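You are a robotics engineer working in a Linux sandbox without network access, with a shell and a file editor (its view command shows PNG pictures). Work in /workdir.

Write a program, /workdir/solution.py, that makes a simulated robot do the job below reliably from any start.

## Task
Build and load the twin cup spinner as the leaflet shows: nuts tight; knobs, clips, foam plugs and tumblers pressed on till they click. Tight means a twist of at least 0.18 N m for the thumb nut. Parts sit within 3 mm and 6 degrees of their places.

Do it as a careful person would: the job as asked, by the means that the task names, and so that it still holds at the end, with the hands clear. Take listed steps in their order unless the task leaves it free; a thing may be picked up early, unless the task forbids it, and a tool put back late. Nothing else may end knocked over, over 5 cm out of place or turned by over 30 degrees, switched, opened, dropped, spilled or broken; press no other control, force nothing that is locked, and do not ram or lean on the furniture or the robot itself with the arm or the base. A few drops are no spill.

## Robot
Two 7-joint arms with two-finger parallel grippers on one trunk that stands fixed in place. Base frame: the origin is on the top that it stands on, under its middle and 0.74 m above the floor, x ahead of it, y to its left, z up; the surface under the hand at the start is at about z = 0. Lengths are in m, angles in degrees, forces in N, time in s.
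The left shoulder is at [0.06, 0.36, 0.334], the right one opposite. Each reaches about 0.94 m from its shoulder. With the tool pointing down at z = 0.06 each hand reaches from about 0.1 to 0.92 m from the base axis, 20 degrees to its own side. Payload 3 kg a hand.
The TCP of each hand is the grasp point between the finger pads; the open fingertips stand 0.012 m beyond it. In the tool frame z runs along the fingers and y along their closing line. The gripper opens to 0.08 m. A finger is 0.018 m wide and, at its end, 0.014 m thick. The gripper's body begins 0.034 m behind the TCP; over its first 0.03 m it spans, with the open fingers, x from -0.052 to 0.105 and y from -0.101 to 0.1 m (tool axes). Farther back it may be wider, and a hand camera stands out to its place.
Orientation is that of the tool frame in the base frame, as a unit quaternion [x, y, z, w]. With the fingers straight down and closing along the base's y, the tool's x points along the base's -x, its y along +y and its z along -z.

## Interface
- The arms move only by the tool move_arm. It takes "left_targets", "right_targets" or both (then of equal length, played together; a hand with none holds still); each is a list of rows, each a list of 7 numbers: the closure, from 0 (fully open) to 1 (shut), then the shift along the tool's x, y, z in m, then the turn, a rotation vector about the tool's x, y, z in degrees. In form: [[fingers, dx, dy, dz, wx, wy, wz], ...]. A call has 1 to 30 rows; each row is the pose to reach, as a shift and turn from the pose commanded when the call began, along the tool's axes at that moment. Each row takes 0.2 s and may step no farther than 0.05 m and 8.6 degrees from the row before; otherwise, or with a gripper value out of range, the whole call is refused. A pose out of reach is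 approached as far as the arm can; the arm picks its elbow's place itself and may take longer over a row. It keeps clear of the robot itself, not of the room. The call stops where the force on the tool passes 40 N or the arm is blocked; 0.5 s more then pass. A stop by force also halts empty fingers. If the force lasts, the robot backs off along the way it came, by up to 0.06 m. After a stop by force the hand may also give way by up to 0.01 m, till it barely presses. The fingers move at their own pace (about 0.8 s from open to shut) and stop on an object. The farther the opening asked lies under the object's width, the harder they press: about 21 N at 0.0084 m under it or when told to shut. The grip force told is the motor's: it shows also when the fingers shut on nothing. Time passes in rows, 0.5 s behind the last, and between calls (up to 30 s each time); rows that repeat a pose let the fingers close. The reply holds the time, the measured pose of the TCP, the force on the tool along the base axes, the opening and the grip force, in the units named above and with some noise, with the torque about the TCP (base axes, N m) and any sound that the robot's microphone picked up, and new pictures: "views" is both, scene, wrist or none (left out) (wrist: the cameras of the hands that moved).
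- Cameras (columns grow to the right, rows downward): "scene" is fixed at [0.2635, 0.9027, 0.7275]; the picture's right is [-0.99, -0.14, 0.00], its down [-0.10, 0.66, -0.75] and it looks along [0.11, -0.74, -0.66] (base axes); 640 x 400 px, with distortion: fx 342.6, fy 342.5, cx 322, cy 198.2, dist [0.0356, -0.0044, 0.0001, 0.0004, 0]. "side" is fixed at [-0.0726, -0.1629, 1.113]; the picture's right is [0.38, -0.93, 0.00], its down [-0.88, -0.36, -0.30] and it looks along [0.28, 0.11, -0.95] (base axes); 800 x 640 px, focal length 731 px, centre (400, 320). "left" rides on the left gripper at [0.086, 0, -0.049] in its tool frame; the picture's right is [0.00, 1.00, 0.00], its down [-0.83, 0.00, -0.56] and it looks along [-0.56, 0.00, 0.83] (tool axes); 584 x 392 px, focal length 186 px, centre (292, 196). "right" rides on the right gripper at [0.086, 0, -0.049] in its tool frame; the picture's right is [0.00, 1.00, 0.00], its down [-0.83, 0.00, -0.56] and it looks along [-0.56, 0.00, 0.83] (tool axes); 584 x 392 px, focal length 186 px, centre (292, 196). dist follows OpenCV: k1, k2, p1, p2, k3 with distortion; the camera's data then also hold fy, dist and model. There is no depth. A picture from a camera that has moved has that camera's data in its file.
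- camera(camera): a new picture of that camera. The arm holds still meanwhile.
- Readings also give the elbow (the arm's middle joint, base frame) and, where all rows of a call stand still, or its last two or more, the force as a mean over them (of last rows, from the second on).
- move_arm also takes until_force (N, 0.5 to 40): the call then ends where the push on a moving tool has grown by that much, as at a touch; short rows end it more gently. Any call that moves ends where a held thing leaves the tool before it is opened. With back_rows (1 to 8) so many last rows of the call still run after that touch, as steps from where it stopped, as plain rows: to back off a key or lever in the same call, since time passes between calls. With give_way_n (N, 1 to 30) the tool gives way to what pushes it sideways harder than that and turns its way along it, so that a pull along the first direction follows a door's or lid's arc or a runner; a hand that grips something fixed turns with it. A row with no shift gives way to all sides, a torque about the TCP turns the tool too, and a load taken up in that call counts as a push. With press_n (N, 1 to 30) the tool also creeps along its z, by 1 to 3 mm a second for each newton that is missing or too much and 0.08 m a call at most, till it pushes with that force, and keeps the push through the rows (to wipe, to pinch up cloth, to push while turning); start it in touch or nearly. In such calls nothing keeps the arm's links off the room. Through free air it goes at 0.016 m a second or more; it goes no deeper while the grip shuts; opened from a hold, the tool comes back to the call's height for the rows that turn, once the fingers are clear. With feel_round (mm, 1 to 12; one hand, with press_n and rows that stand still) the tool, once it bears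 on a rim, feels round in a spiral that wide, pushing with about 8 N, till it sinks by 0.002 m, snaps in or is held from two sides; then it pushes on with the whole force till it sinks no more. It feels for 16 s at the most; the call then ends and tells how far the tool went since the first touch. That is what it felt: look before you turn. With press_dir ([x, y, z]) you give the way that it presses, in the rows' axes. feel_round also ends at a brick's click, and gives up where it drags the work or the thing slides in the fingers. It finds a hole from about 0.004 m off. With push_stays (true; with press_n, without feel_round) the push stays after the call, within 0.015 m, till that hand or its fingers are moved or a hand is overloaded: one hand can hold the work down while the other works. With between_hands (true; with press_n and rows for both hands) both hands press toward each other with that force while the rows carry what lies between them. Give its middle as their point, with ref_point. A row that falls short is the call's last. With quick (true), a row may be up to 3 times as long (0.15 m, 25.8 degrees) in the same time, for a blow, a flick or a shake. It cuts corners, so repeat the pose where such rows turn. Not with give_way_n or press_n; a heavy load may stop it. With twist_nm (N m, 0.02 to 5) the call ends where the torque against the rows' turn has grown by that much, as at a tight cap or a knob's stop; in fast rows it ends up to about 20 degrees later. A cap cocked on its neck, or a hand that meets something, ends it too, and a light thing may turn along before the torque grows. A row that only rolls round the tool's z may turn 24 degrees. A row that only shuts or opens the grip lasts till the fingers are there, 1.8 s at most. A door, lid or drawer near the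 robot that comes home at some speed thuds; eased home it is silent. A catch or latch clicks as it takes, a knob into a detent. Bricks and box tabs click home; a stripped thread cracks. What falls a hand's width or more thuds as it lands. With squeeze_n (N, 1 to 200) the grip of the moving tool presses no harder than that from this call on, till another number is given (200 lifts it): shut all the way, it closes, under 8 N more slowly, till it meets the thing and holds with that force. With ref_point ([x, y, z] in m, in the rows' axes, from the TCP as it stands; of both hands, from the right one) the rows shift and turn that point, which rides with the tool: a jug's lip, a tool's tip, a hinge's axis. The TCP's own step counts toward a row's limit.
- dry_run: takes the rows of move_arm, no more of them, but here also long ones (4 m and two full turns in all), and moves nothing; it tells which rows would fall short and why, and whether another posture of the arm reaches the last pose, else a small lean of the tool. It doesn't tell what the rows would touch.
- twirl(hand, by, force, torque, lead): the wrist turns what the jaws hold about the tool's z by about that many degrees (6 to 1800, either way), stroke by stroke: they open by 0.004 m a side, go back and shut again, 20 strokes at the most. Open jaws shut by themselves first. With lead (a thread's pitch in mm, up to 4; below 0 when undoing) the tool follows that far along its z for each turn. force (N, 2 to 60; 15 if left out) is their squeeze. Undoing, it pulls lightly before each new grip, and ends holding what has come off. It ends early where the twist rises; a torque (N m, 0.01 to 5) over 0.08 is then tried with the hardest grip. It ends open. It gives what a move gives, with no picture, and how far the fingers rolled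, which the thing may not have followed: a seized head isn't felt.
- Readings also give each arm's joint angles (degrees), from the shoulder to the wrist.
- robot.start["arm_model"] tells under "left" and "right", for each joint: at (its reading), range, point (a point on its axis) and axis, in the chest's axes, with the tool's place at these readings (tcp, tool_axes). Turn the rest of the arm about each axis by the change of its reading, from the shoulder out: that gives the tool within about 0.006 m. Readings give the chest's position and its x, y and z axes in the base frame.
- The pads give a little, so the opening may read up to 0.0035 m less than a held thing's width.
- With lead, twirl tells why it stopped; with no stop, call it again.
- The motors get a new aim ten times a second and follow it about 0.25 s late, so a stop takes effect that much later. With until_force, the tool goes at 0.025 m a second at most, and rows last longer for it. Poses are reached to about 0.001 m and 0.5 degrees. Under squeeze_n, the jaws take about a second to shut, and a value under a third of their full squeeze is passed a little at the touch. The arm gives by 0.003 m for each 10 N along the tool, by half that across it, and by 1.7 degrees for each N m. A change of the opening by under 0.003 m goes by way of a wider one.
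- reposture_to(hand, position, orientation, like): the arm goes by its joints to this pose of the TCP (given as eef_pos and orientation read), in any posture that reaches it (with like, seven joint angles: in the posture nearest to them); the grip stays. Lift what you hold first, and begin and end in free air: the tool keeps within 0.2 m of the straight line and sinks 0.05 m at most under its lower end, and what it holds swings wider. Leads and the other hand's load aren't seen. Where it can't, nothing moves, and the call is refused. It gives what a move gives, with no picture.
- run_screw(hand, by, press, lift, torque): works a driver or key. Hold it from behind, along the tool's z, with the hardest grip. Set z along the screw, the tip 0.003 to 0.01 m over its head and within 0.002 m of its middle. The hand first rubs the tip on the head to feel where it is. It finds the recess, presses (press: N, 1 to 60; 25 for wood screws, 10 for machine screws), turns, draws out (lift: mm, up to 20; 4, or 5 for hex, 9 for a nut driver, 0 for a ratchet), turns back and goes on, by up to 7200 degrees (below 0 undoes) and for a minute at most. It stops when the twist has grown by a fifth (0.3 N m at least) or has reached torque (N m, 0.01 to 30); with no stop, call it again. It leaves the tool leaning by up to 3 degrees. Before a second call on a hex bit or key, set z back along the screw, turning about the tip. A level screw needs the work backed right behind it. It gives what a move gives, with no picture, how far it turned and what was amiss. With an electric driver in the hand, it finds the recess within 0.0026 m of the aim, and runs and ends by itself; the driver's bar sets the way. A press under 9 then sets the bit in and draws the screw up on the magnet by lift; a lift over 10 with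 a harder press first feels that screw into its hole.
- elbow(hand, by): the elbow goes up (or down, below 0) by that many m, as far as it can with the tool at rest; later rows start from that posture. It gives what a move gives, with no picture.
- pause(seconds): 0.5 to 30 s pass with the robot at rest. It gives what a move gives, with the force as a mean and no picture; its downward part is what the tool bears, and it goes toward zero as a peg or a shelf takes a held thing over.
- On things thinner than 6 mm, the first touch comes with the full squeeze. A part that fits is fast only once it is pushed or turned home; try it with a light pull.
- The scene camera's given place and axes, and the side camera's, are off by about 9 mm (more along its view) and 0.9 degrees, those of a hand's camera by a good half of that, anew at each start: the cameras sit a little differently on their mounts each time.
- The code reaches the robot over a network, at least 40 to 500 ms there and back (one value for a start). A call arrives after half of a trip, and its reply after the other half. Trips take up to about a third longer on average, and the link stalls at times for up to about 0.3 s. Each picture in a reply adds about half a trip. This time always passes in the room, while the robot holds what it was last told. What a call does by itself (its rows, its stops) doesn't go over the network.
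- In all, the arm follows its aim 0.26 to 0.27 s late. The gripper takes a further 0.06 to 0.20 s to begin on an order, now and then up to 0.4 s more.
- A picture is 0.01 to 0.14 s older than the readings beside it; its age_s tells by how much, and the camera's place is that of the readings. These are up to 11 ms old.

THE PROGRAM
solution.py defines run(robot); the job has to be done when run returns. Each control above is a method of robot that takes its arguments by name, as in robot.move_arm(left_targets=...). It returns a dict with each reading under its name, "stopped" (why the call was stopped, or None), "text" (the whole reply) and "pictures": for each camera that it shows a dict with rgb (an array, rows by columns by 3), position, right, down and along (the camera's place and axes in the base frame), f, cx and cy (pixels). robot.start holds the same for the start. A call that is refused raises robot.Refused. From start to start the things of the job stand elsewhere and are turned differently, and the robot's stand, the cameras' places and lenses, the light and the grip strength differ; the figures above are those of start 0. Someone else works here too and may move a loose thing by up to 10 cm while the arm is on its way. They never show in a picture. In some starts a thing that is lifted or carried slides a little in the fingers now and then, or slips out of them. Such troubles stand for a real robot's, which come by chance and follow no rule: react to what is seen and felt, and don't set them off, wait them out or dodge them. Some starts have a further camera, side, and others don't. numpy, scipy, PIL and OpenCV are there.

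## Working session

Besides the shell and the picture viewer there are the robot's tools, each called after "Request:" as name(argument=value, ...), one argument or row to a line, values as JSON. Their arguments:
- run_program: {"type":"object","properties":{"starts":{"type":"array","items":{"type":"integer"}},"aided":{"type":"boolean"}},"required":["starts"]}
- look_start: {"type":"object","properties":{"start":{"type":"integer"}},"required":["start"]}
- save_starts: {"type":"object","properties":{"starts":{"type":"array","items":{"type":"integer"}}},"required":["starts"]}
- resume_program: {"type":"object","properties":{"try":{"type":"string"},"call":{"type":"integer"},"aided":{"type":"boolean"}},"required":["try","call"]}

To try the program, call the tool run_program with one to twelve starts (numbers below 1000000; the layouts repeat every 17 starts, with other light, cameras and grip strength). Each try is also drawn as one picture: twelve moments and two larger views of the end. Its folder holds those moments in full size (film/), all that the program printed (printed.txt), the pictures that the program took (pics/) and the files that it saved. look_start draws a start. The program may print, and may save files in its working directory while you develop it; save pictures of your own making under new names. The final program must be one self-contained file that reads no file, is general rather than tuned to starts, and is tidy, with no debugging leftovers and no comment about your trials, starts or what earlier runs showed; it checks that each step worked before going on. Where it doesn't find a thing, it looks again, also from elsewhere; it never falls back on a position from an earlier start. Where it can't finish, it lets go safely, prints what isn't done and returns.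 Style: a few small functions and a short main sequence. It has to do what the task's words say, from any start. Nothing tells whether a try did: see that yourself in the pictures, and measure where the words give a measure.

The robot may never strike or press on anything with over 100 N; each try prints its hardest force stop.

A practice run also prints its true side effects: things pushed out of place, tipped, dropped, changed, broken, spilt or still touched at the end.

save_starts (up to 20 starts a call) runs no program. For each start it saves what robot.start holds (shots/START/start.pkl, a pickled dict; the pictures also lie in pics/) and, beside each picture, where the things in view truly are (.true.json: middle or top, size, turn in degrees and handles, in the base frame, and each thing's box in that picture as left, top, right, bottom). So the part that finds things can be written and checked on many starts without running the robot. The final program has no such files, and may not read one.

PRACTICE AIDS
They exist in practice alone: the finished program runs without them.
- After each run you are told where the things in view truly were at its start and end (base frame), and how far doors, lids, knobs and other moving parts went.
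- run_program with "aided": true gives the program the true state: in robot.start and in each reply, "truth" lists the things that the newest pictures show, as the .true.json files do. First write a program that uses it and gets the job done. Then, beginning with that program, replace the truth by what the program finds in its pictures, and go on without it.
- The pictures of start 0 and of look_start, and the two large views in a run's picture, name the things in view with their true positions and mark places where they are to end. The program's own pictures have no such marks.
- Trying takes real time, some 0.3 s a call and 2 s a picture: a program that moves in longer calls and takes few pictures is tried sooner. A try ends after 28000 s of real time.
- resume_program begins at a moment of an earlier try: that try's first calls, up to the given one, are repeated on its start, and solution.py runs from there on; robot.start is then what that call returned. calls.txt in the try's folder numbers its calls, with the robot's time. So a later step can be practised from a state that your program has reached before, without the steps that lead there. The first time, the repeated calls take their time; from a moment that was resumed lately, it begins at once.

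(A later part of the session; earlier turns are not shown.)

```bash
cd /workdir; cat src/50_vision.py src/70_survey.py
```

```text
# ---------------------------------------------------------------- seeing

ON_BENCH = (8, 8, 0, 0, 0, 8)  # how far a fit may shift and turn a thing


COLOURS = {  # tests on the tints of red and blue and on the lightness
    'gold': lambda r, b, light: (r > 0.02) & (b < -0.09) & (r < 0.03 - b),
    'red': lambda r, b, light: (r > 0.4) & (b < 0.22 * r) & (b > -0.5 * r),
    'pink': lambda r, b, light: (r > 0.25) & (b > 0.22 * r),
    'green': lambda r, b, light: (r < -0.15) & (b < -0.1),
    'blue': lambda r, b, light: (b - r > 0.09) & (r < 0) & (b > 0),
    'black': lambda r, b, light: (light < -0.5) & (np.hypot(r, b) < 0.16),
    'white': lambda r, b, light: (light > -0.9) & (np.hypot(r, b) < 0.08),
}


def grain(tones):
    """Per pixel, how plainly an edge passes, with twice its normal's angle as the phase."""
    smooth = cv2.GaussianBlur(tones, (0, 0), 0.7)
    dx, dy = (cv2.Sobel(smooth, -1, k, 1 - k, scale=1 / 8) for k in (1, 0))
    xx, xy, yy = (cv2.GaussianBlur(a @ np.ones(3, np.float32), (0, 0), 0.8) for a in (dx * dx, dx * dy, dy * dy))
    return (xx - yy + 2j * xy) / (xx + yy + 0.05)


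def facing(normals):
    """What to multiply the grain by, so that edges with these normals count as one."""
    return (normals[..., 0] - 1j * normals[..., 1]) ** 2


class Picture:
    """A hand camera's picture and where the hand was."""

    def __init__(self, arm, shot):
        self.arm, self.gap, self.rgb, self.focal = arm, arm.gap, shot['rgb'], shot['f']
        self.middle = np.array([shot['cx'], shot['cy']]) - 0.5
        self.tool = axes_pose(np.zeros(3), unit(np.array(shot['right'])), unit(np.array(shot['along']))) @ inv(CAMERA)
        self.tool[:3, 3] = arm.pose[:3, 3]
        half = arm.gap / 2
        fingers = [Solid(12, y, z) for thick, z in ((18, (-12, 14)), (33, (-36, -8)))
                   for y in mirrored((half - 1.5, half + thick))]
        self.hand = Thing('hand', Shape(Solid(25, 105, (-100, -32)), *fingers), self.tool)

    @property
    def camera(self):
        return self.tool @ self.arm.mount

    @cached_property
    def tones(self):
        return np.sqrt(self.rgb.astype(np.float32) + 4)

    @cached_property
    def grain(self):
        return grain(self.tones)

    def clear(self, hiders):
        """Per pixel, whether the view goes past the hand and these things."""
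        rows, columns = np.mgrid[1:self.rgb.shape[0]:2, 1:self.rgb.shape[1]:2]
        rays = np.c_[(np.c_[columns.ravel(), rows.ravel()] - self.middle) / self.focal, np.ones(rows.size)]
        seen = self.shows(apply(self.camera, 1500 * rays), hiders).reshape(rows.shape).astype(np.float32)
        return cv2.resize(cv2.erode(seen, None), self.rgb.shape[1::-1])

    @cached_property
    def tints(self):
        """Per pixel, the logarithms of red and of blue against green, and of the lightness, all against the bench."""
        red, green, blue = np.log(cv2.GaussianBlur(self.rgb.astype(np.float32), (0, 0), 0.8) + 8).transpose(2, 0, 1)
        tints = np.dstack([red - green, blue - green, (red + green + blue) / 3])
        upper = tints[:300:4, ::4].reshape(-1, 3)
        return tints - np.median(upper[norm(upper[:, :2], axis=1) < 0.25], 0)

    def project(self, points):
        local = apply(inv(self.camera), points)
        return self.focal * local[..., :2] / np.maximum(local[..., 2:], 1) + self.middle

    def sample(self, field, pixels):
        columns, rows = np.moveaxis(np.rint(pixels).astype(int), -1, 0)
        return field[rows.clip(0, field.shape[0] - 1), columns.clip(0, field.shape[1] - 1)]

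    def shows(self, points, hiders=()):
        """Which points lie in the picture, with neither the hand nor these things in front."""
        pixels, eye = self.project(points), self.camera[:3, 3]
        seen = ((pixels > 4) & (pixels < np.array(self.rgb.shape[1::-1]) - 5)).all(1)
        rays = unit(points - eye)
        for thing in (self.hand, *hiders):
            to_local, offset = inv(thing.pose), thing.centre - eye
            near = seen & (offset @ offset - (rays @ offset) ** 2 < norm(thing.shape.size / 2) ** 2)
            if near.any():
                seen[near] = ~thing.shape.hides(apply(to_local, points[near]), apply(to_local, eye)[0])
        return seen

    def outline(self, shape, place, hiders=()):
        """The visible edge points of a shape at a place, with their pixels and normals in the picture."""
        points, tangents = shape.edges(apply(inv(place), self.camera[:3, 3])[0])
        points, tangents = apply(place, points), tangents @ place[:3, :3].T
        seen = self.shows(points, hiders)
        return self.trace(points[seen], tangents[seen])

    def pads(self):
        """The same for the sharp edges of the dark pads on the hand's own fingers."""
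        points = np.array([(9, y, 8.95) for y in np.arange(1.5, 8, 0.5)] + [(9, 9.35, z) for z in np.arange(-4.5, 8)])
        points, tangents = points + self.gap / 2 * Y, np.where(points[:, 2:] > 8, Y, Z)
        return self.trace(apply(self.tool, np.vstack([points, points * (1, -1, 1)])),
                          np.vstack([tangents, tangents]) @ self.tool[:3, :3].T)

    def trace(self, points, tangents):
        pixels = self.project(points)
        return points, pixels, unit(self.project(points + tangents) - pixels)[:, ::-1] * (1, -1)

    def edge_offsets(self, pixels, normals, reach):
        """How far along each normal the likeliest edge lies, and how plain it is (0 to 1)."""
        steps = np.arange(-reach - 2, reach + 2.1, 0.5)
        line = pixels[:, None] + steps[:, None] * normals[:, None]
        beside = (normals[:, ::-1] * (1, -1))[:, None]
        profile = sum(cv2.remap(self.tones, (line + k * beside).astype(np.float32), None, cv2.INTER_CUBIC,
                                borderMode=cv2.BORDER_REPLICATE) for k in (-1, 0, 1)) / 3
        slope = norm(cv2.filter2D(profile, -1, np.array([[-0.1, -0.3, -0.35, 0, 0.35, 0.3, 0.1]])), axis=2)
        before, here, after = slope[:, 3:-5], slope[:, 4:-4], slope[:, 5:-3]
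        merit = np.where((here >= before) & (here > after), np.minimum(here, 2), 0)
        best = np.arange(len(merit)), (merit * np.exp(-1.4 * (steps[4:-4] / reach) ** 2)).argmax(1)
        fine = (before - after)[best] / 4 / np.minimum((before - 2 * here + after)[best], -1e-6)
        return steps[4:-4][best[1]] + fine.clip(-0.5, 0.5), ((merit[best] - 0.1) / 0.5).clip(0, 1)


def fit(thing, pictures, play=ON_BENCH, hiders=(), reaches=(5, 3, 2, 1.5), axes=np.eye(3), calibrate=()):
    """Moves a thing with its riders, and the mounts of the listed arms' cameras, till its edges match the pictures.

    Returns the share of its edges that is found there."""
    play = np.r_[play, [5, 5, 5, 0.6, 0.6, 0.6] * len(calibrate)]
    total, found = np.zeros(len(play)), 0.0
    for reach in reaches:
        rows, offsets, weights, centre = [], [], [], thing.centre
        for picture, piece in itertools.product(pictures, [thing] + thing.riders + [None] * bool(calibrate and reach < 6)):
            points, pixels, normals = picture.pads() if piece is None else picture.outline(
                piece.shape, piece.pose, [hider for hider in hiders if hider is not piece])
            if len(points) < 8:
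                continue
            camera = picture.camera
            local = apply(inv(camera), points)
            pull = np.c_[normals, -(normals * local[:, :2]).sum(1) / local[:, 2]] * picture.focal / local[:, 2:]
            world = pull @ camera[:3, :3].T * (piece is not None)
            mount = -np.c_[pull, np.radians(np.cross(local, pull))]
            rows.append(np.hstack([world @ axes, np.radians(np.cross(points - centre, world)) @ axes]
                                  + [mount * (arm is picture.arm) for arm in calibrate]) * play)
            offset, weight = picture.edge_offsets(pixels, normals, reach)
            offsets.append(offset), weights.append(weight)
        if not rows:
            return 0.0
        rows, offsets, weights = map(np.concatenate, (rows, offsets, weights))
        step = np.zeros(len(play))
        for _ in range(8):
            trust = weights / (1 + ((offsets - rows @ step) * 4 / reach) ** 2)
            step = np.linalg.solve(rows.T * trust @ rows + np.eye(len(play)), rows.T @ (trust * offsets) - total)
        total += step
        found = np.mean(weights * np.exp(-(offsets - rows @ step) ** 2))
        shift, turn, *mounts = (step * play).reshape(-1, 3)
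        thing.pose = pose(axes @ shift) @ turn_about(centre, axes @ turn) @ thing.pose
        for k, arm in enumerate(calibrate):
            arm.mount = arm.mount @ pose(*mounts[2 * k:2 * k + 2])
    return found


def likeness(thing, pictures, hiders=()):
    """How well a thing's edges and colours match the pictures (0 to 1); None if they show too little of it."""
    edges, colours = [], []
    for picture in pictures:
        points, pixels, normals = picture.outline(thing.shape, thing.pose, hiders)
        edges.append((picture.sample(picture.grain, pixels) * facing(normals)).real)
        for colour, points in thing.shape.patches:
            points = points[~thing.shape.hides(points, apply(inv(thing.pose), picture.camera[:3, 3])[0])]
            points = apply(thing.pose, points)
            tints = picture.sample(picture.tints, picture.project(points[picture.shows(points, hiders)]))
            colours.append((colour, COLOURS[colour](*tints.T)))
    shares = [np.concatenate([hits for c, hits in colours if c == colour]) for colour in {c for c, _ in colours}]
    edges = np.concatenate(edges)
    if len(edges) < 25 or not any(map(len, shares)):
        return None
    return edges.mean() * min(1.0, *(hits.mean() / 0.55 for hits in shares if len(hits)))


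class Overhead:
    """Pictures of a patch of the bench, less some known things, merged into views from above for any height."""

    def __init__(self, pictures, low, high, step=3.0, less=()):
        self.pictures, self.step, self.layers = pictures, step, {}
        self.masks = [picture.clear(less) for picture in pictures]
        self.grid = np.stack(np.meshgrid(*(np.arange(a, b, step) for a, b in zip(low, high)), 0), -1)[:, :, 0]

    def layer(self, height, colour=None):
        """The share of the pictures that show this colour at this height, or else the grain there."""
        if (height, colour) not in self.layers:
            points, total, weights = self.grid + height * Z, 0, 1e-3
            for picture, mask in zip(self.pictures, self.masks):
                pixels = picture.project(points).astype(np.float32)
                weight = cv2.remap(mask, pixels, None, cv2.INTER_LINEAR)
                weight *= (300 / norm(points - picture.camera[:3, 3], axis=-1)) ** 2
                view = cv2.remap(picture.tints if colour else picture.tones, pixels, None, cv2.INTER_LINEAR)
                total = total + weight * (COLOURS[colour](*view.transpose(2, 0, 1)) if colour else grain(view))
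                weights = weights + weight
            self.layers[height, colour] = (total / (weights + 0.15)).astype(np.float32 if colour else np.complex64)
        return self.layers[height, colour]

    def gather(self, points, cells, colour=None):
        """The layers' values at these points (rows) round each cell (columns)."""
        offsets = np.rint(points[:, :2] / self.step).astype(int) @ (1, self.grid.shape[1])
        return np.array([self.layer(height, colour).take(cells + offset, mode='clip')
                         for height, offset in zip(np.rint(points[:, 2] / 5) * 5, offsets)])

    def places(self, shape, rest, span, count):
        """The poses in which a shape, resting so and turned by up to the span, best matches from above."""
        points, tangents = shape.edges(apply(inv(rest), 3000 * Z)[0])
        up, tangents = rest[2, :3], tangents @ rest[:3, :3].T
        top = np.flatnonzero((abs(tangents[:, 2]) < 0.5) & (shape.distance(points + 2.5 * up) > 0.05))
        if not len(top):
            return []
        top = top[::len(top) // 90 + 1]
        points, normals = apply(rest, points[top]), np.cross(tangents[top], Z)
        colour, patch = min(shape.patches, key=lambda entry: entry[0] in ('white', 'black'))
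        patch = apply(rest, patch[:14])
        reach = int(norm(points[:, :2], axis=1).max() / self.step) + 1
        busy = cv2.blur(abs(self.layer(np.rint(points[:, 2].max() / 5) * 5)), (2 * reach, 2 * reach))
        cells, found = np.flatnonzero(busy > 0.04), []
        for yaw in np.arange(0, span + 0.1, np.degrees(3 * self.step / norm(shape.size[:2]))):
            turn = pose(turn=yaw * Z)
            score = self.gather(apply(turn, patch), cells, colour).mean(0)
            near, score = cells[score > 0.3], score[score > 0.3].clip(max=0.6)
            score *= (facing(apply(turn, normals)) @ self.gather(apply(turn, points), near)).real / len(points)
            found += [(score[k], near[k], turn) for k in np.argsort(-score)[:60] if score[k] > 0.04]
        places = []
        for score, cell, turn in sorted(found, key=lambda entry: -entry[0])[:600]:
            place = turn @ rest
            place[:3, 3] += self.grid.reshape(-1, 3)[cell]
            if len(places) < count and not any(shape.coincides(place, other) for other in places):
                places.append(place)
        return places


def overlap(thing, others):
    points = np.vstack([thing.shape.skin[::3], [solid.centre for solid in thing.shape.solids]])
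    return clearance(apply(thing.pose, points)[None], others)[0] < -3 or any(
        norm(thing.centre - other.centre) < 15 for other in others)


def search(shape, view, known, count=1, rests=(np.eye(4),), span=360, least=0.25):
    """The best matches of a shape that stand clear of the known things and of each other."""
    matches = []
    for rest in rests:
        for place in view.places(shape, rest, span, 2 * count + 4):
            thing = Thing('match', shape, place)
            if not overlap(thing, known):
                fit(thing, view.pictures, hiders=known, reaches=(1.3 * view.step, 3, 2))
                matches.append((likeness(thing, view.pictures, known) or 0, thing))
    found = []
    for score, thing in sorted(matches, key=lambda match: -match[0]):
        thing.score = score
        if score > least and len(found) < count and not overlap(thing, known + found):
            found.append(thing)
    return found


# ---------------------------------------------------------------- looking round

def around():
    """Stations from which to look at a point from all sides, others each time."""
    stations = np.array([(0, 0, 270, 0, 0), (-110, 50, 250, -20, 0), (70, -100, 250, 0, -20), (70, 110, 250, 0, 20),
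                         (-80, -110, 270, 0, 0), (150, 0, 290, 30, 0), (0, 200, 300, 0, 30), (0, -200, 300, 0, -30),
                         (-170, 0, 300, -30, 0)])
    turn = spin(Z, RANDOM.uniform(0, 360))[:2, :2]
    return np.c_[stations[:, :2] @ turn, stations[:, 2], stations[:, 3:] @ turn]


def look(arm):
    return Picture(arm, arm.cell.robot.camera(camera=arm.name)['pictures'][arm.name])


def view(arms, eye, target):
    """A picture of a target from this eye, by whichever of the arms gets there best; None if none does."""
    sight = unit(target - eye)
    camera = axes_pose(eye, unit(np.cross(sight, Y + 0.01)), sight)
    tools = np.array([camera @ pose(turn=roll * Z) @ inv(pose(CAMERA[:3, 3], -22 * Y)) for roll in range(0, 360, 20)])
    options = [(arm, *arm.best_posture(tools)) for arm in arms if not arm.load]
    for arm, _, posture, tool in sorted(options, key=lambda o: o[1] + distance_in_joints(o[0].other.posture, o[0].other.home)):
        if posture is not None:
            try:
                arm.go(posture, tool)
                return look(arm)
            except Trouble as trouble:
                print('Looking from elsewhere:', trouble)
    return None


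def views(arms, centre, stations, count):
    """So many pictures from stations round a centre, each given by the eye's offset and the target's."""
    pictures = (view(arms, centre + station[:3], centre + (*station[3:], 0)) for station in np.array(stations, float))
    found = list(itertools.islice(filter(None, pictures), count))
    if not found:
        raise Trouble('no camera gets there')
    return found


def unseen(x, y, top):
    """A space to keep out of, as long as it is not known what stands there."""
    return Thing('unseen', Shape(Solid(x, y, (0, top))), pose())


def wall(point, outward):
    return Thing('wall', WALL, axes_pose(point, outward, Z))


def edge_response(pictures, lines, along):
    """How plainly each line (a row of points on the bench) shows as an edge."""
    total, count, points = 0, 20, lines.reshape(-1, 3)
    for picture in pictures:
        seen = picture.shows(points) & (norm(points - picture.camera[:3, 3], axis=1) < 850)
        pixels = picture.project(points)
        response = -(picture.sample(picture.grain, pixels) * facing(unit(picture.project(points + along) - pixels))).real
        total, count = (a + b.reshape(len(lines), -1).sum(1) for a, b in ((total, response * seen), (count, seen)))
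    return total / count


def find_walls(cell, pictures):
    """Takes a wall to stand behind the bench's far edge and beside its right one, where these show."""
    middle = cell.plate.pose[:3, 3] * (1, 1, 0)
    for name, outward, along, span, offsets in (('back', X, Y, (220, 700), np.r_[-600:-230:15, 230:600:15]),
                                                ('side', -Y, X, (430, 800), np.r_[-300:330:15])):
        distances = np.arange(*span, 2.0)
        response = edge_response(pictures, middle + distances[:, None, None] * outward + offsets[:, None] * along, along)
        so_far = max((cell.room[name].pose[:3, 3] - middle) @ outward, span[0])
        cell.room[name] = wall(middle + outward * (distances[response.argmax()] if response.max() > 0.15 else so_far), outward)


def find_plate(cell):
    """Looks the bench over from high up and returns the pictures once they show the plate."""
    pictures = []
    for x, y in ((330, 0), (330, 300), (480, -150)):
        for arm, side in zip(cell.arms, (100, -330)):
            pictures += filter(None, [view([arm], np.array([x, y + side, 420.0]), np.array([x + 20, y + side, 0.0]))])
        found = search(PLATE, Overhead(pictures, (0, -900), (800, 700), 6), [], least=0.2) if pictures else []
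        if found:
            cell.plate.pose = found[0].pose
            return pictures
    raise Trouble('the plate was not found')


def calibrate(cell, pictures):
    """Finds the cameras' mounts and the plate's pose together, and settles which end of the plate is which."""
    trials = []
    for start in (cell.plate.pose, cell.plate.pose @ pose(turn=180 * Z)):
        cell.plate.pose = start
        for arm in cell.arms:
            arm.mount = CAMERA
        found = fit(cell.plate, pictures, (8, 8, 0, 0, 0, 4), reaches=(10, 7, 5, 3, 2, 1.5, 1.5), calibrate=cell.arms)
        trials.append((found, cell.plate.pose, [arm.mount for arm in cell.arms]))
    found, cell.plate.pose, mounts = max(trials, key=lambda trial: trial[0])
    for arm, mount in zip(cell.arms, mounts):
        arm.mount = mount
    if found < 0.3:
        raise Trouble('the plate does not match its model')


def find_leaflet(cell, pictures):
    middle, rests = cell.plate.pose[:2, 3], [pose(turn=yaw * Z) @ LEAN for yaw in (-4, 0, 4)]
    found = search(LEAFLET, Overhead(pictures, middle + (0, -300), middle + (400, 300), 5), [cell.plate], 1, rests, 0)
    if not found:
        raise Trouble('the leaflet was not found')
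    cell.room['leaflet'] = Thing('leaflet', LEAFLET_STAND, found[0].pose)


def find_parts(cell, overheads):
    """Looks in views from above for the parts that are astray, standing as they come."""
    for name in SEARCH_ORDER:
        kind, wanted = KINDS[name], [part for part in cell.parts if part.astray and part.name == name]
        known, found, span = cell.standing(), [], 0 if kind.folds == ROUND else 360 // kind.folds
        for overhead in overheads if wanted else ():
            found += search(kind.shape, overhead, known + found, len(wanted), kind.rests[:1], span, 0.6 * kind.likeness)
            if sum(match.score > 0.8 * kind.likeness for match in found) >= len(wanted):
                overheads = sorted(overheads, key=lambda other: other is not overhead)
                break
        for part, match in zip(wanted, sorted(found, key=lambda match: -match.score)):
            part.pose, part.astray = match.pose, False


def scan_sides(cell, shift=0):
    """Views from above of the bench on either side of the plate."""
    overheads = []
    for side in (1, -1):
        centre = np.array([360 + shift, cell.plate.pose[1, 3] + 370 * side, 0])
        stations = np.array([(0, -170, 265, 0, -40), (-20, -20, 335, 0, 0), (-130, 30, 290, -140, 0),
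                             (90, 50, 280, 60, 0), (190, -30, 290, 190, 0), (-90, 60, 280, -70, 0)]) * (1, side, 1, 1, side)
        pictures = views(cell.arms, centre, stations, 5)
        overheads.append(Overhead(pictures, (40, centre[1] - 290), (740, centre[1] + 290), less=cell.loose()))
    return overheads


def survey(cell):
    """Finds the plate, the walls, the leaflet and all the parts."""
    cell.room = {'unseen': unseen((100, 2000), 2000, 135), 'leaflet': unseen((400, 2000), 2000, 280),
                 'back': wall(672 * X, X), 'side': wall(min(-522, cell.arms[1].pose[1, 3] - 125) * Y, -Y)}
    cell.choose_homes()
    pictures = find_plate(cell)
    x, y = cell.plate.pose[:2, 3]
    find_walls(cell, pictures)
    pictures += views(cell.arms, np.array([x, y, 0]), [(0, dy, 380, 0, -450) for dy in (-60, 40, -160, 140)], 1)
    find_walls(cell, pictures)
    cell.room['leaflet'] = unseen((x + 200, 2000), (y - 300, y + 300), 270)
    stations = np.array([(-30, 60, 260, 0, 0), (50, -100, 240, 0, 0), (-80, 200, 240, 0, 50), (0, 280, 260, 0, 60),
                         (-60, -40, 300, 0, 0), (40, 140, 300, 0, 0)])
    close = [picture for arm, side in zip(cell.arms, (1, -1))
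             for picture in views([arm], np.array([x, y, 0]), stations * (1, side, 1, 1, side), 3)]
    calibrate(cell, close)
    find_leaflet(cell, close)
    cell.parts = [Part(name) for name, _ in leaflet_steps()]
    for shift in (0, -50):
        overheads = scan_sides(cell, shift)
        pictures += [picture for overhead in overheads for picture in overhead.pictures]
        find_walls(cell, pictures)
        find_parts(cell, overheads + [Overhead(close, (60, y - 200), (740, y + 200))])
        if not any(part.astray for part in cell.parts):
            break
    else:
        raise Trouble('not found: ' + ', '.join(part.name for part in cell.parts if part.astray))
    first, second = (part.pose for part in cell.parts if 'arm' in part.name)
    cell.room['rack'] = Thing('rack', RACK, pose((second - first)[:3, 3] / 2 - first[2, 3] * Z) @ first)
    del cell.room['unseen']
    cell.choose_homes()


def guesses(part, overhead, known):
    """Poses that a stray part may be near, each with whether it would lie flat on the bench or the plate there."""
    kind, across = part.kind, unit(np.cross(part.pose[:3, np.argmax(part.shape.size)], Z + 0.01 * X))
    for rest, height in itertools.product(kind.rests[:2] if kind.ends_alike else kind.rests, (0, 7)):
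        span = 0 if kind.folds == ROUND and abs(rest[2, 2]) > 0.9 else 360
        for place in overhead.places(kind.shape, raised(rest, height), span, 8):
            if not overlap(Thing(part.name, kind.shape, raised(place, 4)), known):
                yield place, True
    for drop, tilt in itertools.product(range(-8, 90, 8), (0, -12, 12, -24, 24)):
        below = raised(turn_about(part.centre, tilt * across) @ part.pose, -drop)
        if apply(below, kind.shape.skin)[:, 2].min() > -5:
            places = overhead.places(kind.shape, pose(-below[:3, 3] * (1, 1, 0)) @ below, 0, 4)
            for place in [below] * (not tilt) + [place for place in places if norm((place - below)[:2, 3]) < 90][:1]:
                yield place, False


def plausible(cell, part, place):
    """Whether a stray part could lie so: borne by something, and in nothing but what it may be pushed onto."""
    thing, points, standing = Thing(part.name, part.shape, place), apply(place, part.shape.skin)[None], cell.standing()
    solid = [Thing('slab', SLAB, cell.plate.pose), *cell.loose()] + (cell.plate.riders if part.kind.entry[2] else [])
    lowest, twins = points[..., 2].min(), [other for other in standing if other.name == part.name]
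    return (min(lowest, clearance(points, standing)[0]) < 3.5 and min(lowest, clearance(points, solid)[0]) > -4.1
            and not overlap(thing, twins) and not any(overlap(other, [thing]) for other in cell.loose()))


def find_stray(cell, part, overhead):
    """The merit and the pose of the best match for a part that may lie in any way; near and plain poses are preferred."""
    known, matches = cell.standing(cell.room['rack']), [(0, None)]
    for place, flat in guesses(part, overhead, known):
        thing = Thing(part.name, part.shape, place)
        for play, handicap in ((ON_BENCH, 0), ((8, 8, 8, 0, 0, 8), 0.04), ((4, 4, 4, 8, 8, 4), 0.08))[not flat:]:
            fit(thing, overhead.pictures, play, known, (5, 3, 2))
            score = ((likeness(thing, overhead.pictures, known) or 0) - handicap) / part.kind.likeness
            if score > 0.55 and plausible(cell, part, thing.pose):
                doubts = sum(part.shape.coincides(thing.pose, other) for other in part.refuted)
                matches.append((score * 0.8 ** (doubts + norm((thing.centre - part.centre)[:2]) / 400), thing.pose))
            if score < 0.2:
                break
    return max(matches, key=lambda match: match[0])


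def find_moved_plate(cell, overhead):
    """The merit and the pose of the best match for the plate, which is taken not to have turned end for end."""
    for match in search(PLATE, overhead, []):
        match.pose = match.pose @ pose(turn=180 * Z * (match.pose[:3, 0] @ cell.plate.pose[:3, 0] < 0))
        found = fit(match, overhead.pictures, hiders=cell.plate.riders)
        if found > 0.35:
            return found, match.pose
    return 0, None


def relocate(cell, thing, overheads):
    """Takes up the best match for a stray thing, if there is one."""
    _, place = max((find_moved_plate(cell, overhead) if thing is cell.plate else find_stray(cell, thing, overhead)
                    for overhead in overheads), key=lambda match: match[0])
    if place is not None:
        if thing.kind.keyed:  # its roll doesn't show from so far
            place = axes_pose(place[:3, 3], place[:3, 0], unit(Z - place[2, 0] * place[:3, 0]))
        thing.pose, thing.astray, thing.unsure = place, False, True


def look_near(cell, centre, step):
    """A view from above round a point. The loose parts there are found anew, as they may have been bumped."""
    pictures = views(cell.arms, centre, around(), 4)
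    for part in [part for part in cell.loose() if norm((part.centre - centre)[:2]) < 170]:
        seen, hiders = Thing(part.name, part.shape, part.pose), cell.standing(part, cell.room['rack'])
        fit(seen, pictures, hiders=hiders)
        score = likeness(seen, pictures, hiders)
        if score is not None and score > 0.7 * part.kind.likeness:
            part.pose = seen.pose
        elif score is not None and score < 0.5 * part.kind.likeness:
            part.astray = True
            relocate(cell, part, [Overhead(pictures, part.centre[:2] - 170, part.centre[:2] + 170, less=cell.loose())])
    return Overhead(pictures, centre[:2] - 280, centre[:2] + 280, step, cell.loose())


def seek(cell, thing):
    """Finds a thing that has been moved or dropped: near where it last was, or else anywhere on the bench."""
    centre = thing.centre * (1, 1, 0)
    cell.room['unseen'] = unseen(centre[0] + np.array([-200, 200]), centre[1] + np.array([-200, 200]), 135)
    try:
        relocate(cell, thing, [look_near(cell, centre, 6 if thing is cell.plate else 3)])
        if thing.astray:
            relocate(cell, thing, scan_sides(cell))
    finally:
        del cell.room['unseen']
    if thing.astray:
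        raise Trouble(f'the {thing.name} is lost')
```

```bash
cd /workdir; cat src/60_plan.py src/90_main.py
```

```text
# ---------------------------------------------------------------- planning a move

SET_DOWN = 8 * Z
NO_MOVE = (np.inf, None, None)  # a move is its cost, the way to take a part and the way to put it


class Way:
    """Tool poses from free air down to a part or its place, the posture to start in, and the fingers' opening."""

    def __init__(self, site, k, arm, cost, posture):
        self.part, self.grasp, self.path, self.gap = site.part, site.holds[site.groups[k]], site.paths[k], site.gaps[k]
        self.arm, self.cost, self.posture, self.entry = arm, cost, posture, site.entry
        self.place = site.seats[k] @ inv(self.grasp.tool)


def lifts(cell, tools, part, lowest):
    """How far to rise from these poses so that hand and load pass over whatever stands near."""
    near = [thing for thing in cell.parts if thing.pose is not None and thing is not part
            and norm((thing.centre - tools[:, :3, 3].mean(0))[:2]) < 260]
    ceiling = max([apply(thing.pose, thing.shape.corners)[:, 2].max() for thing in near] + [20]) + 25
    return np.maximum(ceiling - np.minimum(apply(tools, hand_points(40)[::12])[..., 2].min(1), lowest), 55)


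def hand_costs(cell, paths, gaps, part):
    """What it costs to bring the hand along each path, for want of room; infinite if there is too little."""
    flat = [thing for thing in cell.obstacles(part) if thing.name in ('bench', 'plate')]
    others = [thing for thing in cell.obstacles(part) if thing not in flat]
    costs = np.full(len(paths), np.inf)
    for gap in set(gaps):
        live = np.flatnonzero((gaps == gap) & (paths[:, -1, 2, 2] < 0.05) & (abs(paths[:, -1, 2, 1]) < 0.5))
        for stride, steps in ((9, [-1]), (1, [-1]), (2, range(1, paths.shape[1] - 1))):
            for chunk in np.array_split(live, len(live) * len(steps) // (60 * stride) + 1) if len(live) else ():
                points = apply(paths[chunk][:, steps], hand_points(gap)[::stride]).reshape(len(chunk), -1, 3)
                room = clearance(points, others)
                cost = np.where((room > 1.5) & (clearance(points, flat) > 1.5), 4 * np.maximum(10 - room, 0), np.inf)
                costs[chunk] = cost if stride == 9 else np.maximum(costs[chunk], cost)
            live = live[np.isfinite(costs[live])]
    return costs


def usable_grasps(part, holds=None):
    """Of these grasps, or of those that suit how the part lies, the ones that touch it with the pads alone."""
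    return [grasp for grasp in holds or (part.kind.spares if part.toppled else part.kind.grasps)
            if part.shape.distance(apply(grasp.tool, hand_points(grasp.width + 5))).min() > 1.8]


def rocked(seat, grasp, part):
    """The tool's pose for letting go of a part; if it is low and the hand would lie too flat, it is left to rock down."""
    lean = np.degrees(np.arctan2(-seat[2, 0], -seat[2, 2]))
    if -48 < lean < 21 or apply(seat @ inv(grasp.tool), part.shape.corners)[:, 2].max() > 45:
        return seat
    tipped = turn_about(seat[:3, 3] * (1, 1, 0), np.clip(lean - np.clip(lean, -48, 21), -19, 19) * seat[:3, 1]) @ seat
    heights = apply(np.array([seat, tipped]) @ inv(grasp.tool), part.shape.skin)[..., 2].min(1)
    return raised(tipped, heights[0] - heights[1])


class Site:
    """The paths by which a hand gets at a part in some pose: down, then against the entry, then round by a sweep."""

    def __init__(self, cell, part, holds, place, entry=0 * Z, sweep=0):
        seats = (place @ part.kind.turns @ np.array([grasp.tool for grasp in holds])[:, None]).reshape(-1, 4, 4)
        self.part, self.holds, self.seats, self.entry, self.known = part, holds, seats, entry, {}
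        self.groups = np.repeat(np.arange(len(holds)), len(part.kind.turns))
        if entry is SET_DOWN:
            seats = np.array([rocked(seat, holds[k], part) for seat, k in zip(seats, self.groups)])
        entries = pose(entry) @ seats
        heights = lifts(cell, entries, part, apply(pose(entry) @ place, part.shape.skin)[:, 2].min())
        stops = [raised(entries, height) for height in (heights, (heights + 22) / 2, 22, 0)]
        stops += [pose(entry / 2) @ seats, seats] if entry.any() else []
        stops += [turn_about(place[:3, 3], -turn * Z) @ seats for turn in np.linspace(0, sweep, 5)[1:] if sweep]
        self.paths, self.gaps = np.stack(stops, 1), np.array([grasp.width + 7.0 for grasp in holds])[self.groups]
        self.costs = hand_costs(cell, self.paths, self.gaps, part)
        if not entry.any():
            roomy = np.flatnonzero(np.isfinite(self.costs))
            roomy = roomy[hand_costs(cell, self.paths[roomy], self.gaps[roomy] + 9, part) < self.costs[roomy] + 12]
            self.gaps[roomy] += 9
            self.costs[roomy] -= 12
        self.costs += np.array([grasp.cost / 2 for grasp in holds])[self.groups]
        self.open = set(self.groups[np.isfinite(self.costs)])

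    def ways(self, arm, wanted=None):
        """An arm's ways along the open paths, with any grasp or with the wanted ones."""
        key = (arm, *sorted(wanted or self.open))
            live = np.flatnonzero(np.isfinite(self.costs) & np.isin(self.groups, key[1:]))
            paths, costs = self.paths[live], self.costs[live]
            for tool in arm.failures:
                apart = (inv(tool) @ paths[:, 3] - np.eye(4))[:, :3] / (0.6, 0.6, 0.6, 30)
                costs += 70 * np.exp(-(apart ** 2).sum((1, 2)))
            costs, postures, which = arm.ways(paths, costs, self.groups[live])
            self.known[key] = [Way(self, k, arm, cost, posture) for k, cost, posture in zip(live[which], costs, postures)]

    def best_way(self, arms):
        ways = [way for arm in arms for way in self.ways(arm)]
        return min(ways, key=lambda way: way.cost + distance_in_joints(way.posture, way.arm.posture), default=None)


def plan_move(cell, source, target):
    """The cheapest move from one site to another by either arm."""
    best, shared = NO_MOVE, source.open & target.open
    for arm in sorted(cell.arms, key=lambda arm: abs(norm((target.paths[0, -1, :3, 3] - arm.points[1])[:2]) - 480)):
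        takes = source.ways(arm, shared) if shared and best[0] > 80 else []
        puts = target.ways(arm, {source.holds.index(way.grasp) for way in takes}) if takes else []
        if puts:
            first, last = (np.array([way.posture for way in ways]) for ways in (takes, puts))
            costs = np.array([[a.cost + b.cost if a.grasp is b.grasp else np.inf for b in puts] for a in takes])
            costs += distance_in_joints(first[:, None], last) + 0.3 * distance_in_joints(first, arm.posture)[:, None]
            i, j = np.unravel_index(costs.argmin(), costs.shape)
            best = min(best, (costs[i, j], takes[i], puts[j]), key=lambda move: move[0])
    return best


def bench_places(cell, part, near, rest):
    """Poses in which a part could rest so on a free spot of the bench, first those near a point."""
    spots = np.array(list(itertools.product(range(180, 620, 30), range(-900, 700, 30), [0.0])))
    others, outline = [thing for thing in cell.obstacles(part) if thing.name != 'bench'], apply(rest, part.shape.corners)
    room = clearance(spots[:, None] + 3 * Z, others, norm(np.ptp(outline, axis=0)[:2]) / 2)
    cramped = np.maximum(330 - cdist(spots, [arm.points[1] * (1, 1, 0) for arm in cell.arms]).min(1), 0)
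    taken = []
    for spot in spots[room > 12][np.argsort((norm(spots - near, axis=1) - 8 * room + 3 * cramped)[room > 12])]:
        if len(taken) < 8 and all(norm(spot - other) > 110 for other in taken):
            taken.append(spot)
    return [pose(spot, yaw * Z) @ pose(-outline.mean(0) * (1, 1, 0)) @ rest for spot in taken
            for yaw in range(0, 360 // (part.kind.folds if abs(rest[2, 2]) > 0.9 else 1), 45)]


def rim_places(cell, part, near):
    """Poses in which a collar arm lies on the bench with its shank on the plate's rim, which keeps it level."""
    places = [cell.plate.pose @ axes_pose(point * (1, 1, 0), np.cross(tangent, Z), Z) @ pose(turn=yaw * Z)
              @ pose((74, 0, 14.75), -1.4 * Y) for point, tangent in zip(RIM, RIM_TANGENTS)
              for yaw in (0, -30, 30)]
    points, taken = apply(np.array(places), part.shape.skin), []
    room = clearance(points, [thing for thing in cell.standing(part) if thing is not cell.plate])
    room[clearance(points + 3 * Z, [cell.plate]) < 2.5] = 0
    for k in np.argsort(norm(points.mean(1) - near, axis=1) - 8 * room):
        if room[k] > 6 and all(abs(points[k] - points[other]).max() > 50 for other in taken):
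            taken.append(k)
    return [places[k] for k in taken]


def free_places(cell, part, near):
    """For each way of putting a part aside, the best first, its poses at the free places."""
    on_rim = [rim_places(cell, part, near)] if part.kind.keyed and not part.unsure else []
    return on_rim + [bench_places(cell, part, near, rest) for rest in part.kind.rests[part.kind.keyed:]]


def lies_as(place, rest):
    """Whether a collar arm's shank and collar are as high in one pose as in another."""
    return abs(apply(place - rest, np.outer((-80, 15), X))[:, 2]).max() < 4.5


def awry(part, place):
    """By how many quarter turns a part must be righted; one for a collar arm that lies on anything but rack or bench."""
    if part.kind.keyed:
        return int(not any(lies_as(place, rest) for rest in part.kind.rests))
    return int(place[2, 2] < 0.85) + int(place[2, 2] < -0.4)


def holds_for(part, holds, place):
    """Those grasps in which the hand stays above the bench when it puts the part down so."""
    return [grasp for grasp in holds if any(
        apply(rocked(place @ turn @ grasp.tool, grasp, part), hand_points(grasp.width + 7))[:, 2].min() > 1.5
        for turn in part.kind.turns[::(part.kind.folds + 1) // 2])]


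def set_asides(cell, part, holds, lie, accept):
    """Moves that take a part from where it lies to such free places as are acceptable."""
    source = Site(cell, part, holds, lie)
    holds = [holds[k] for k in source.open] if source.best_way(cell.arms) else []
    for places in free_places(cell, part, lie[:3, 3]) if holds else ():
        places = [place for place in places if accept(place)]
        fitting = places and holds_for(part, holds, places[0])
        source = fitting and Site(cell, part, fitting, lie)
        for place in places if source and source.best_way(cell.arms) else ():
            yield plan_move(cell, source, Site(cell, part, fitting, place, SET_DOWN))


def cheapest(moves, enough):
    """The cheapest of some moves; the search ends early, and the longer it lasts the less it asks."""
    best = NO_MOVE
    for count, move in enumerate(moves):
        best = min(best, move, key=lambda move: move[0])
        if best[0] < enough + 15 * count:
            break
    return best


def rightings(cell, part, holds, lie):
    """Moves that put a part that lies awry down in a better way."""
    return set_asides(cell, part, holds, lie, lambda place: awry(part, place) < awry(part, lie))


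def shiftings(cell, part, holds):
    """Moves that take a part that lies awry to a free place where it can be righted."""
    for move in set_asides(cell, part, holds, part.pose, lambda place: awry(part, place)):
        if move[1] and cheapest(itertools.islice(rightings(cell, part, holds, move[2].place), 20), 500)[1]:
            yield move


def relays(cell, source, target, direct):
    """First moves to free places from where a part gets to its place, if that may beat the direct move."""
    part, ideal = source.part, target.best_way(cell.arms)
    worthwhile = ideal and (not direct[1] or direct[2].cost > ideal.cost + 50) and source.best_way(cell.arms)
    for place in free_places(cell, part, (part.centre + target.seats[0, :3, 3]) / 2)[0] if worthwhile else ():
        relay = Site(cell, part, source.holds, place)
        later = plan_move(cell, relay, target)[0] if source.open & relay.open else np.inf
        if later < direct[0]:
            cost, first, second = plan_move(cell, source, Site(cell, part, source.holds, place, SET_DOWN))
            yield later + 0.3 * cost, first, second


def removals(cell, part, point, holds=None):
    """Moves that take a loose part away from a point."""
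    return set_asides(cell, part, usable_grasps(part, holds), part.pose, lambda place: norm(place[:3, 3] - point) > 200
                      and awry(part, place) <= awry(part, part.pose))


def clearings(cell, point, *but):
    """Moves that take a loose part away from near a point."""
    loose = [part for part in cell.parts if part.place is None and part not in but]
    for part in sorted(loose, key=lambda part: norm(part.centre - point) - part.shape.size[2]):
        if norm(part.centre - point) < 170:
            yield from removals(cell, part, point)


def detours(cell, part, target):
    """Sorts of moves that may help when a part can't go straight to its target, the most promising first."""
    holds, reachable = usable_grasps(part, part.kind.spares), target.best_way(cell.arms)
    if awry(part, part.pose):
        yield rightings(cell, part, holds, part.pose)
        yield shiftings(cell, part, holds)
    elif reachable:
        yield removals(cell, part, part.centre, holds)
    yield clearings(cell, part.centre if reachable else target.seats[0, :3, 3], part)


def escapes(cell, part):
    """Shifts along which a part could be drawn to where there is more room for a hand."""
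    shifts = np.vstack([spin(Z, np.arange(0, 360, 22.5)) @ (length * cell.plate.pose[:3, 0]) for length in (30, 70)])
    points, standing = apply(raised(part.pose, 4), part.shape.skin), cell.standing(part)
    swept = np.hstack([points + share * shifts[:, None] for share in (0.3, 0.6, 1)])
    shifts = shifts[clearance(swept, standing) > min(clearance(points[None], standing)[0], 0) - 2]
    above = part.centre + 50 * Z + shifts[:, None]
    room = clearance(above, [thing for thing in cell.obstacles(part) if thing.name != 'bench'], 100) if len(shifts) else []
    return shifts[np.argsort(room)[:-7:-1]]


def plan_rub(cell, part, shifts):
    """The arm, posture and path for drawing the shut fingertips over a part's top, along the first shift that works."""
    points = apply(part.pose, part.shape.skin)
    tops = points[points[:, 2] > points[:, 2].max() - 1.5]
    tops = tops[np.argsort(norm(tops - part.centre, axis=1))][::len(tops) // 8 + 1]
    touches = list(itertools.product(tops, range(0, 360, 20), (0, -20, 20, -40)))
    tools = np.array([pose(top, yaw * Z) @ pose(turn=(180 - pitch) * Y) @ pose((-7 * np.sign(pitch), 0, -13))
                      for top, yaw, pitch in touches])
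    costs = np.array([norm(top - part.centre) + abs(pitch) for top, _, pitch in touches])
    heights = lifts(cell, tools, part, np.inf)
    for shift in shifts:
        paths = np.stack([raised(tools, height) for height in (heights, heights / 2, 22, 0)]
                         + [pose(share * shift) @ tools for share in (0.3, 0.6, 1)], 1)
        total = costs + hand_costs(cell, paths, np.zeros(len(paths)), part) + 60 * abs(tools[:, :3, 1] @ unit(shift))
        paths, total = paths[np.isfinite(total)], total[np.isfinite(total)]
        ways = [(cost, arm, posture, paths[k]) for arm in cell.arms if len(paths)
                for cost, posture, k in zip(*arm.ways(paths, total, np.arange(len(paths))))]
        if ways:
            return min(ways, key=lambda way: way[0])[1:]
    raise Trouble(f'no finger gets to the {part.name}')


def plan_strokes(cell, nut, seat):
    """The way to a nut that best combines room for the arm with a wide sweep for the hand, and that sweep; or None."""
    holds = [Grasp(pose(turn=turn * Z) @ grasp.tool, grasp.width, grasp.cost)
             for grasp in usable_grasps(nut) for turn in (0, 7.5)]
    best = (np.inf, None, None)
    for sweep, handicap in ((75, 0), (60, 25), (45, 55), (30, 100), (22, 135), (15, 180)):
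        if handicap < best[0]:
            way = Site(cell, nut, holds, seat, NUT_TRAVEL * Z, sweep).best_way(cell.arms)
            best = min(best, (way.cost + handicap, way, sweep), key=lambda entry: entry[0]) if way else best
    return best[1:]


# ---------------------------------------------------------------- the job

def plan_pick(cell, loose, goal, entry):
    """Ways to take one of these parts and to put it down, and whether that is at its goal or only a step nearer."""
    sites = [(Site(cell, part, holds, part.pose), Site(cell, part, holds, goal, entry))
             for part in loose for holds in [usable_grasps(part, part.kind.grasps)]]
    ready = [pair for part, pair in zip(loose, sites) if not awry(part, part.pose)]
    direct = min((plan_move(cell, *pair) for pair in ready), key=lambda move: move[0], default=NO_MOVE)
    relay = cheapest((move for pair in ready for move in relays(cell, *pair, direct)), 110)
    if direct[1] and direct[0] <= relay[0]:
        return *direct[1:], True
    rest = (cheapest(moves, 140) for part, (_, target) in zip(loose, sites) for moves in detours(cell, part, target))
    return *next((move for move in itertools.chain([relay], rest) if move[1]), NO_MOVE)[1:], False


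def plan_put(arm, goal=None, entry=None):
    """A way to bring the load, held as it is, to its goal, or else to a free spot."""
    cell, part = arm.cell, arm.load
    holds = [Grasp(inv(arm.hold), arm.held_gap + 1, 0)]
    places = ((place, SET_DOWN) for places in free_places(cell, part, arm.pose[:3, 3]) for place in places)
    for place, way_in in itertools.chain([(goal, entry)] if goal is not None else [], places):
        way = Site(cell, part, holds, place, way_in).best_way([arm])
        if way:
            return way, place is goal
    raise Trouble(f'there is nowhere to put the {part.name}')


def recover(cell):
    """Gets the hands back to free air, and notes a load that is gone."""
    for arm in cell.arms:
        if arm.load and arm.still(3) and abs(arm.gap - arm.held_gap) > 4:
            arm.load.pose, arm.load.astray, arm.load = arm.pose @ arm.hold, True, None
        if not arm.load and arm.gap > 2 and arm.read('grasp_force') > 5:
            arm.jaws(arm.gap + 8)
        back_out(arm)


def persist(cell, action, *arguments):
    """Does something, and tries again after a mishap."""
    for attempt in range(TRIES):
        try:
            recover(cell)
            for thing in 2 * [cell.plate, *cell.parts]:
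                if thing.astray:
                    seek(cell, thing)
            return action(cell, *arguments)
        except Trouble as trouble:
            if attempt == TRIES - 1:
                raise
            print('Trying again:', trouble)
            for arm in cell.arms:
                arm.failures, arm.misses = arm.failures + arm.attempts[-1:], arm.misses + 1
        finally:
            for arm in cell.arms:
                arm.attempts = []


def shortfall(part, goal, entry):
    """How far a part has still to go if it lies on its way into a place; None if it lies otherwise."""
    short = (part.centre - apply(goal, part.shape.centre)[0]) @ unit(entry)
    in_line = any((misfit(part, pose(short * unit(entry)) @ goal @ turn, part.pose) < (4, 11)).all()
                  for turn in part.kind.turns)
    return short if in_line and -4 < short < norm(entry) else None


def fetch(cell, loose, goal, entry):
    """Takes one of these parts, first any that lies on the plate; returns the way on and whether it leads to the goal."""
    loose = [part for part in loose if SLAB.distance(apply(inv(cell.plate.pose), part.centre * (1, 1, 0))) < 5] or loose
    part = RANDOM.choice(loose)
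    if part.kind.keyed and part.unsure and lies_as(part.pose, part.kind.rests[1]):
        square(cell, part)
    first, way, final = plan_pick(cell, loose, goal, entry)
    if not first:
        draw_out(cell, part)
        raise Trouble(f'no hand could bring the {part.name} to its place')
    take(cell, first)
    return way, final


def install(cell, name, place):
    """Brings a part of a kind to a place on the plate, if need be by way of the bench, and returns it."""
    for _ in range(TRIES):
        for part in cell.plate.riders:
            if part.name == name and norm((part.place - place)[:3, 3]) < 10:
                return confirm(cell, part)
        goal, entry = cell.plate.pose @ place, cell.plate.pose[:3, :3] @ KINDS[name].entry
        loose = [part for part in cell.parts if part.name == name and part.place is None]
        holder = next((arm for arm in cell.arms if arm.load), None)
        begun = [(part, shortfall(part, goal, entry)) for part in loose if not holder]
        part, short = next((pair for pair in begun if pair[1] is not None), (None, None))
        if part and short < 2.5:
            enter(cell, part, place)
        elif part and (way := Site(cell, part, usable_grasps(part), goal, entry).best_way(cell.arms)):
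            push_on(cell, way, short)
        else:
            aim = goal if holder and holder.misses < 2 and holder.load.name == name else None
            way, final = plan_put(holder, aim, entry) if holder else fetch(cell, loose, goal, entry)
            (mount if final else set_down)(cell, way)
    raise Trouble(f'the {name} cannot be turned the right way')


def free_corners(cell):
    """Takes away the small parts that the motors, once they stand, would shut in."""
    motors = {k: Thing('motor', MOTOR, cell.plate.pose @ place) for k, (_, place) in enumerate(leaflet_steps()[:2])}
    for part in cell.parts:
        if part.name != 'motor' and clearance(part.centre[None, None], motors.values(), 60)[0] < FAR:
            room, cell.room = cell.room, {**cell.room, **motors}
            way, cell.room = Site(cell, part, usable_grasps(part), part.pose).best_way(cell.arms), room
            if not way or way.cost > 90:
                carry(cell, *cheapest(removals(cell, part, motors[0].centre), 150))


def withdraw(cell):
    """Sets down what a hand still holds, and takes both hands clear."""
    for arm in cell.arms:
        if arm.load:
            set_down(cell, plan_put(arm)[0])
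    for arm in cell.arms:
        arm.park()


def run(robot):
    cell, steps = Cell(robot), leaflet_steps()
    try:
        survey(cell)
        persist(cell, make_room, cell.plate.pose)
        persist(cell, free_corners)
        while steps:
            part = persist(cell, install, *steps[0])
            if part.name == 'nut':
                persist(cell, tighten, part)
            del steps[0]
        print('The spinner is built and loaded.')
    except Trouble as trouble:
        print(f'Stopped: {trouble}. Not done:', ', '.join(name for name, _ in steps))
    try:
        recover(cell)
        withdraw(cell)
    except Trouble as trouble:
        print('The hands are not clear:', trouble)
```

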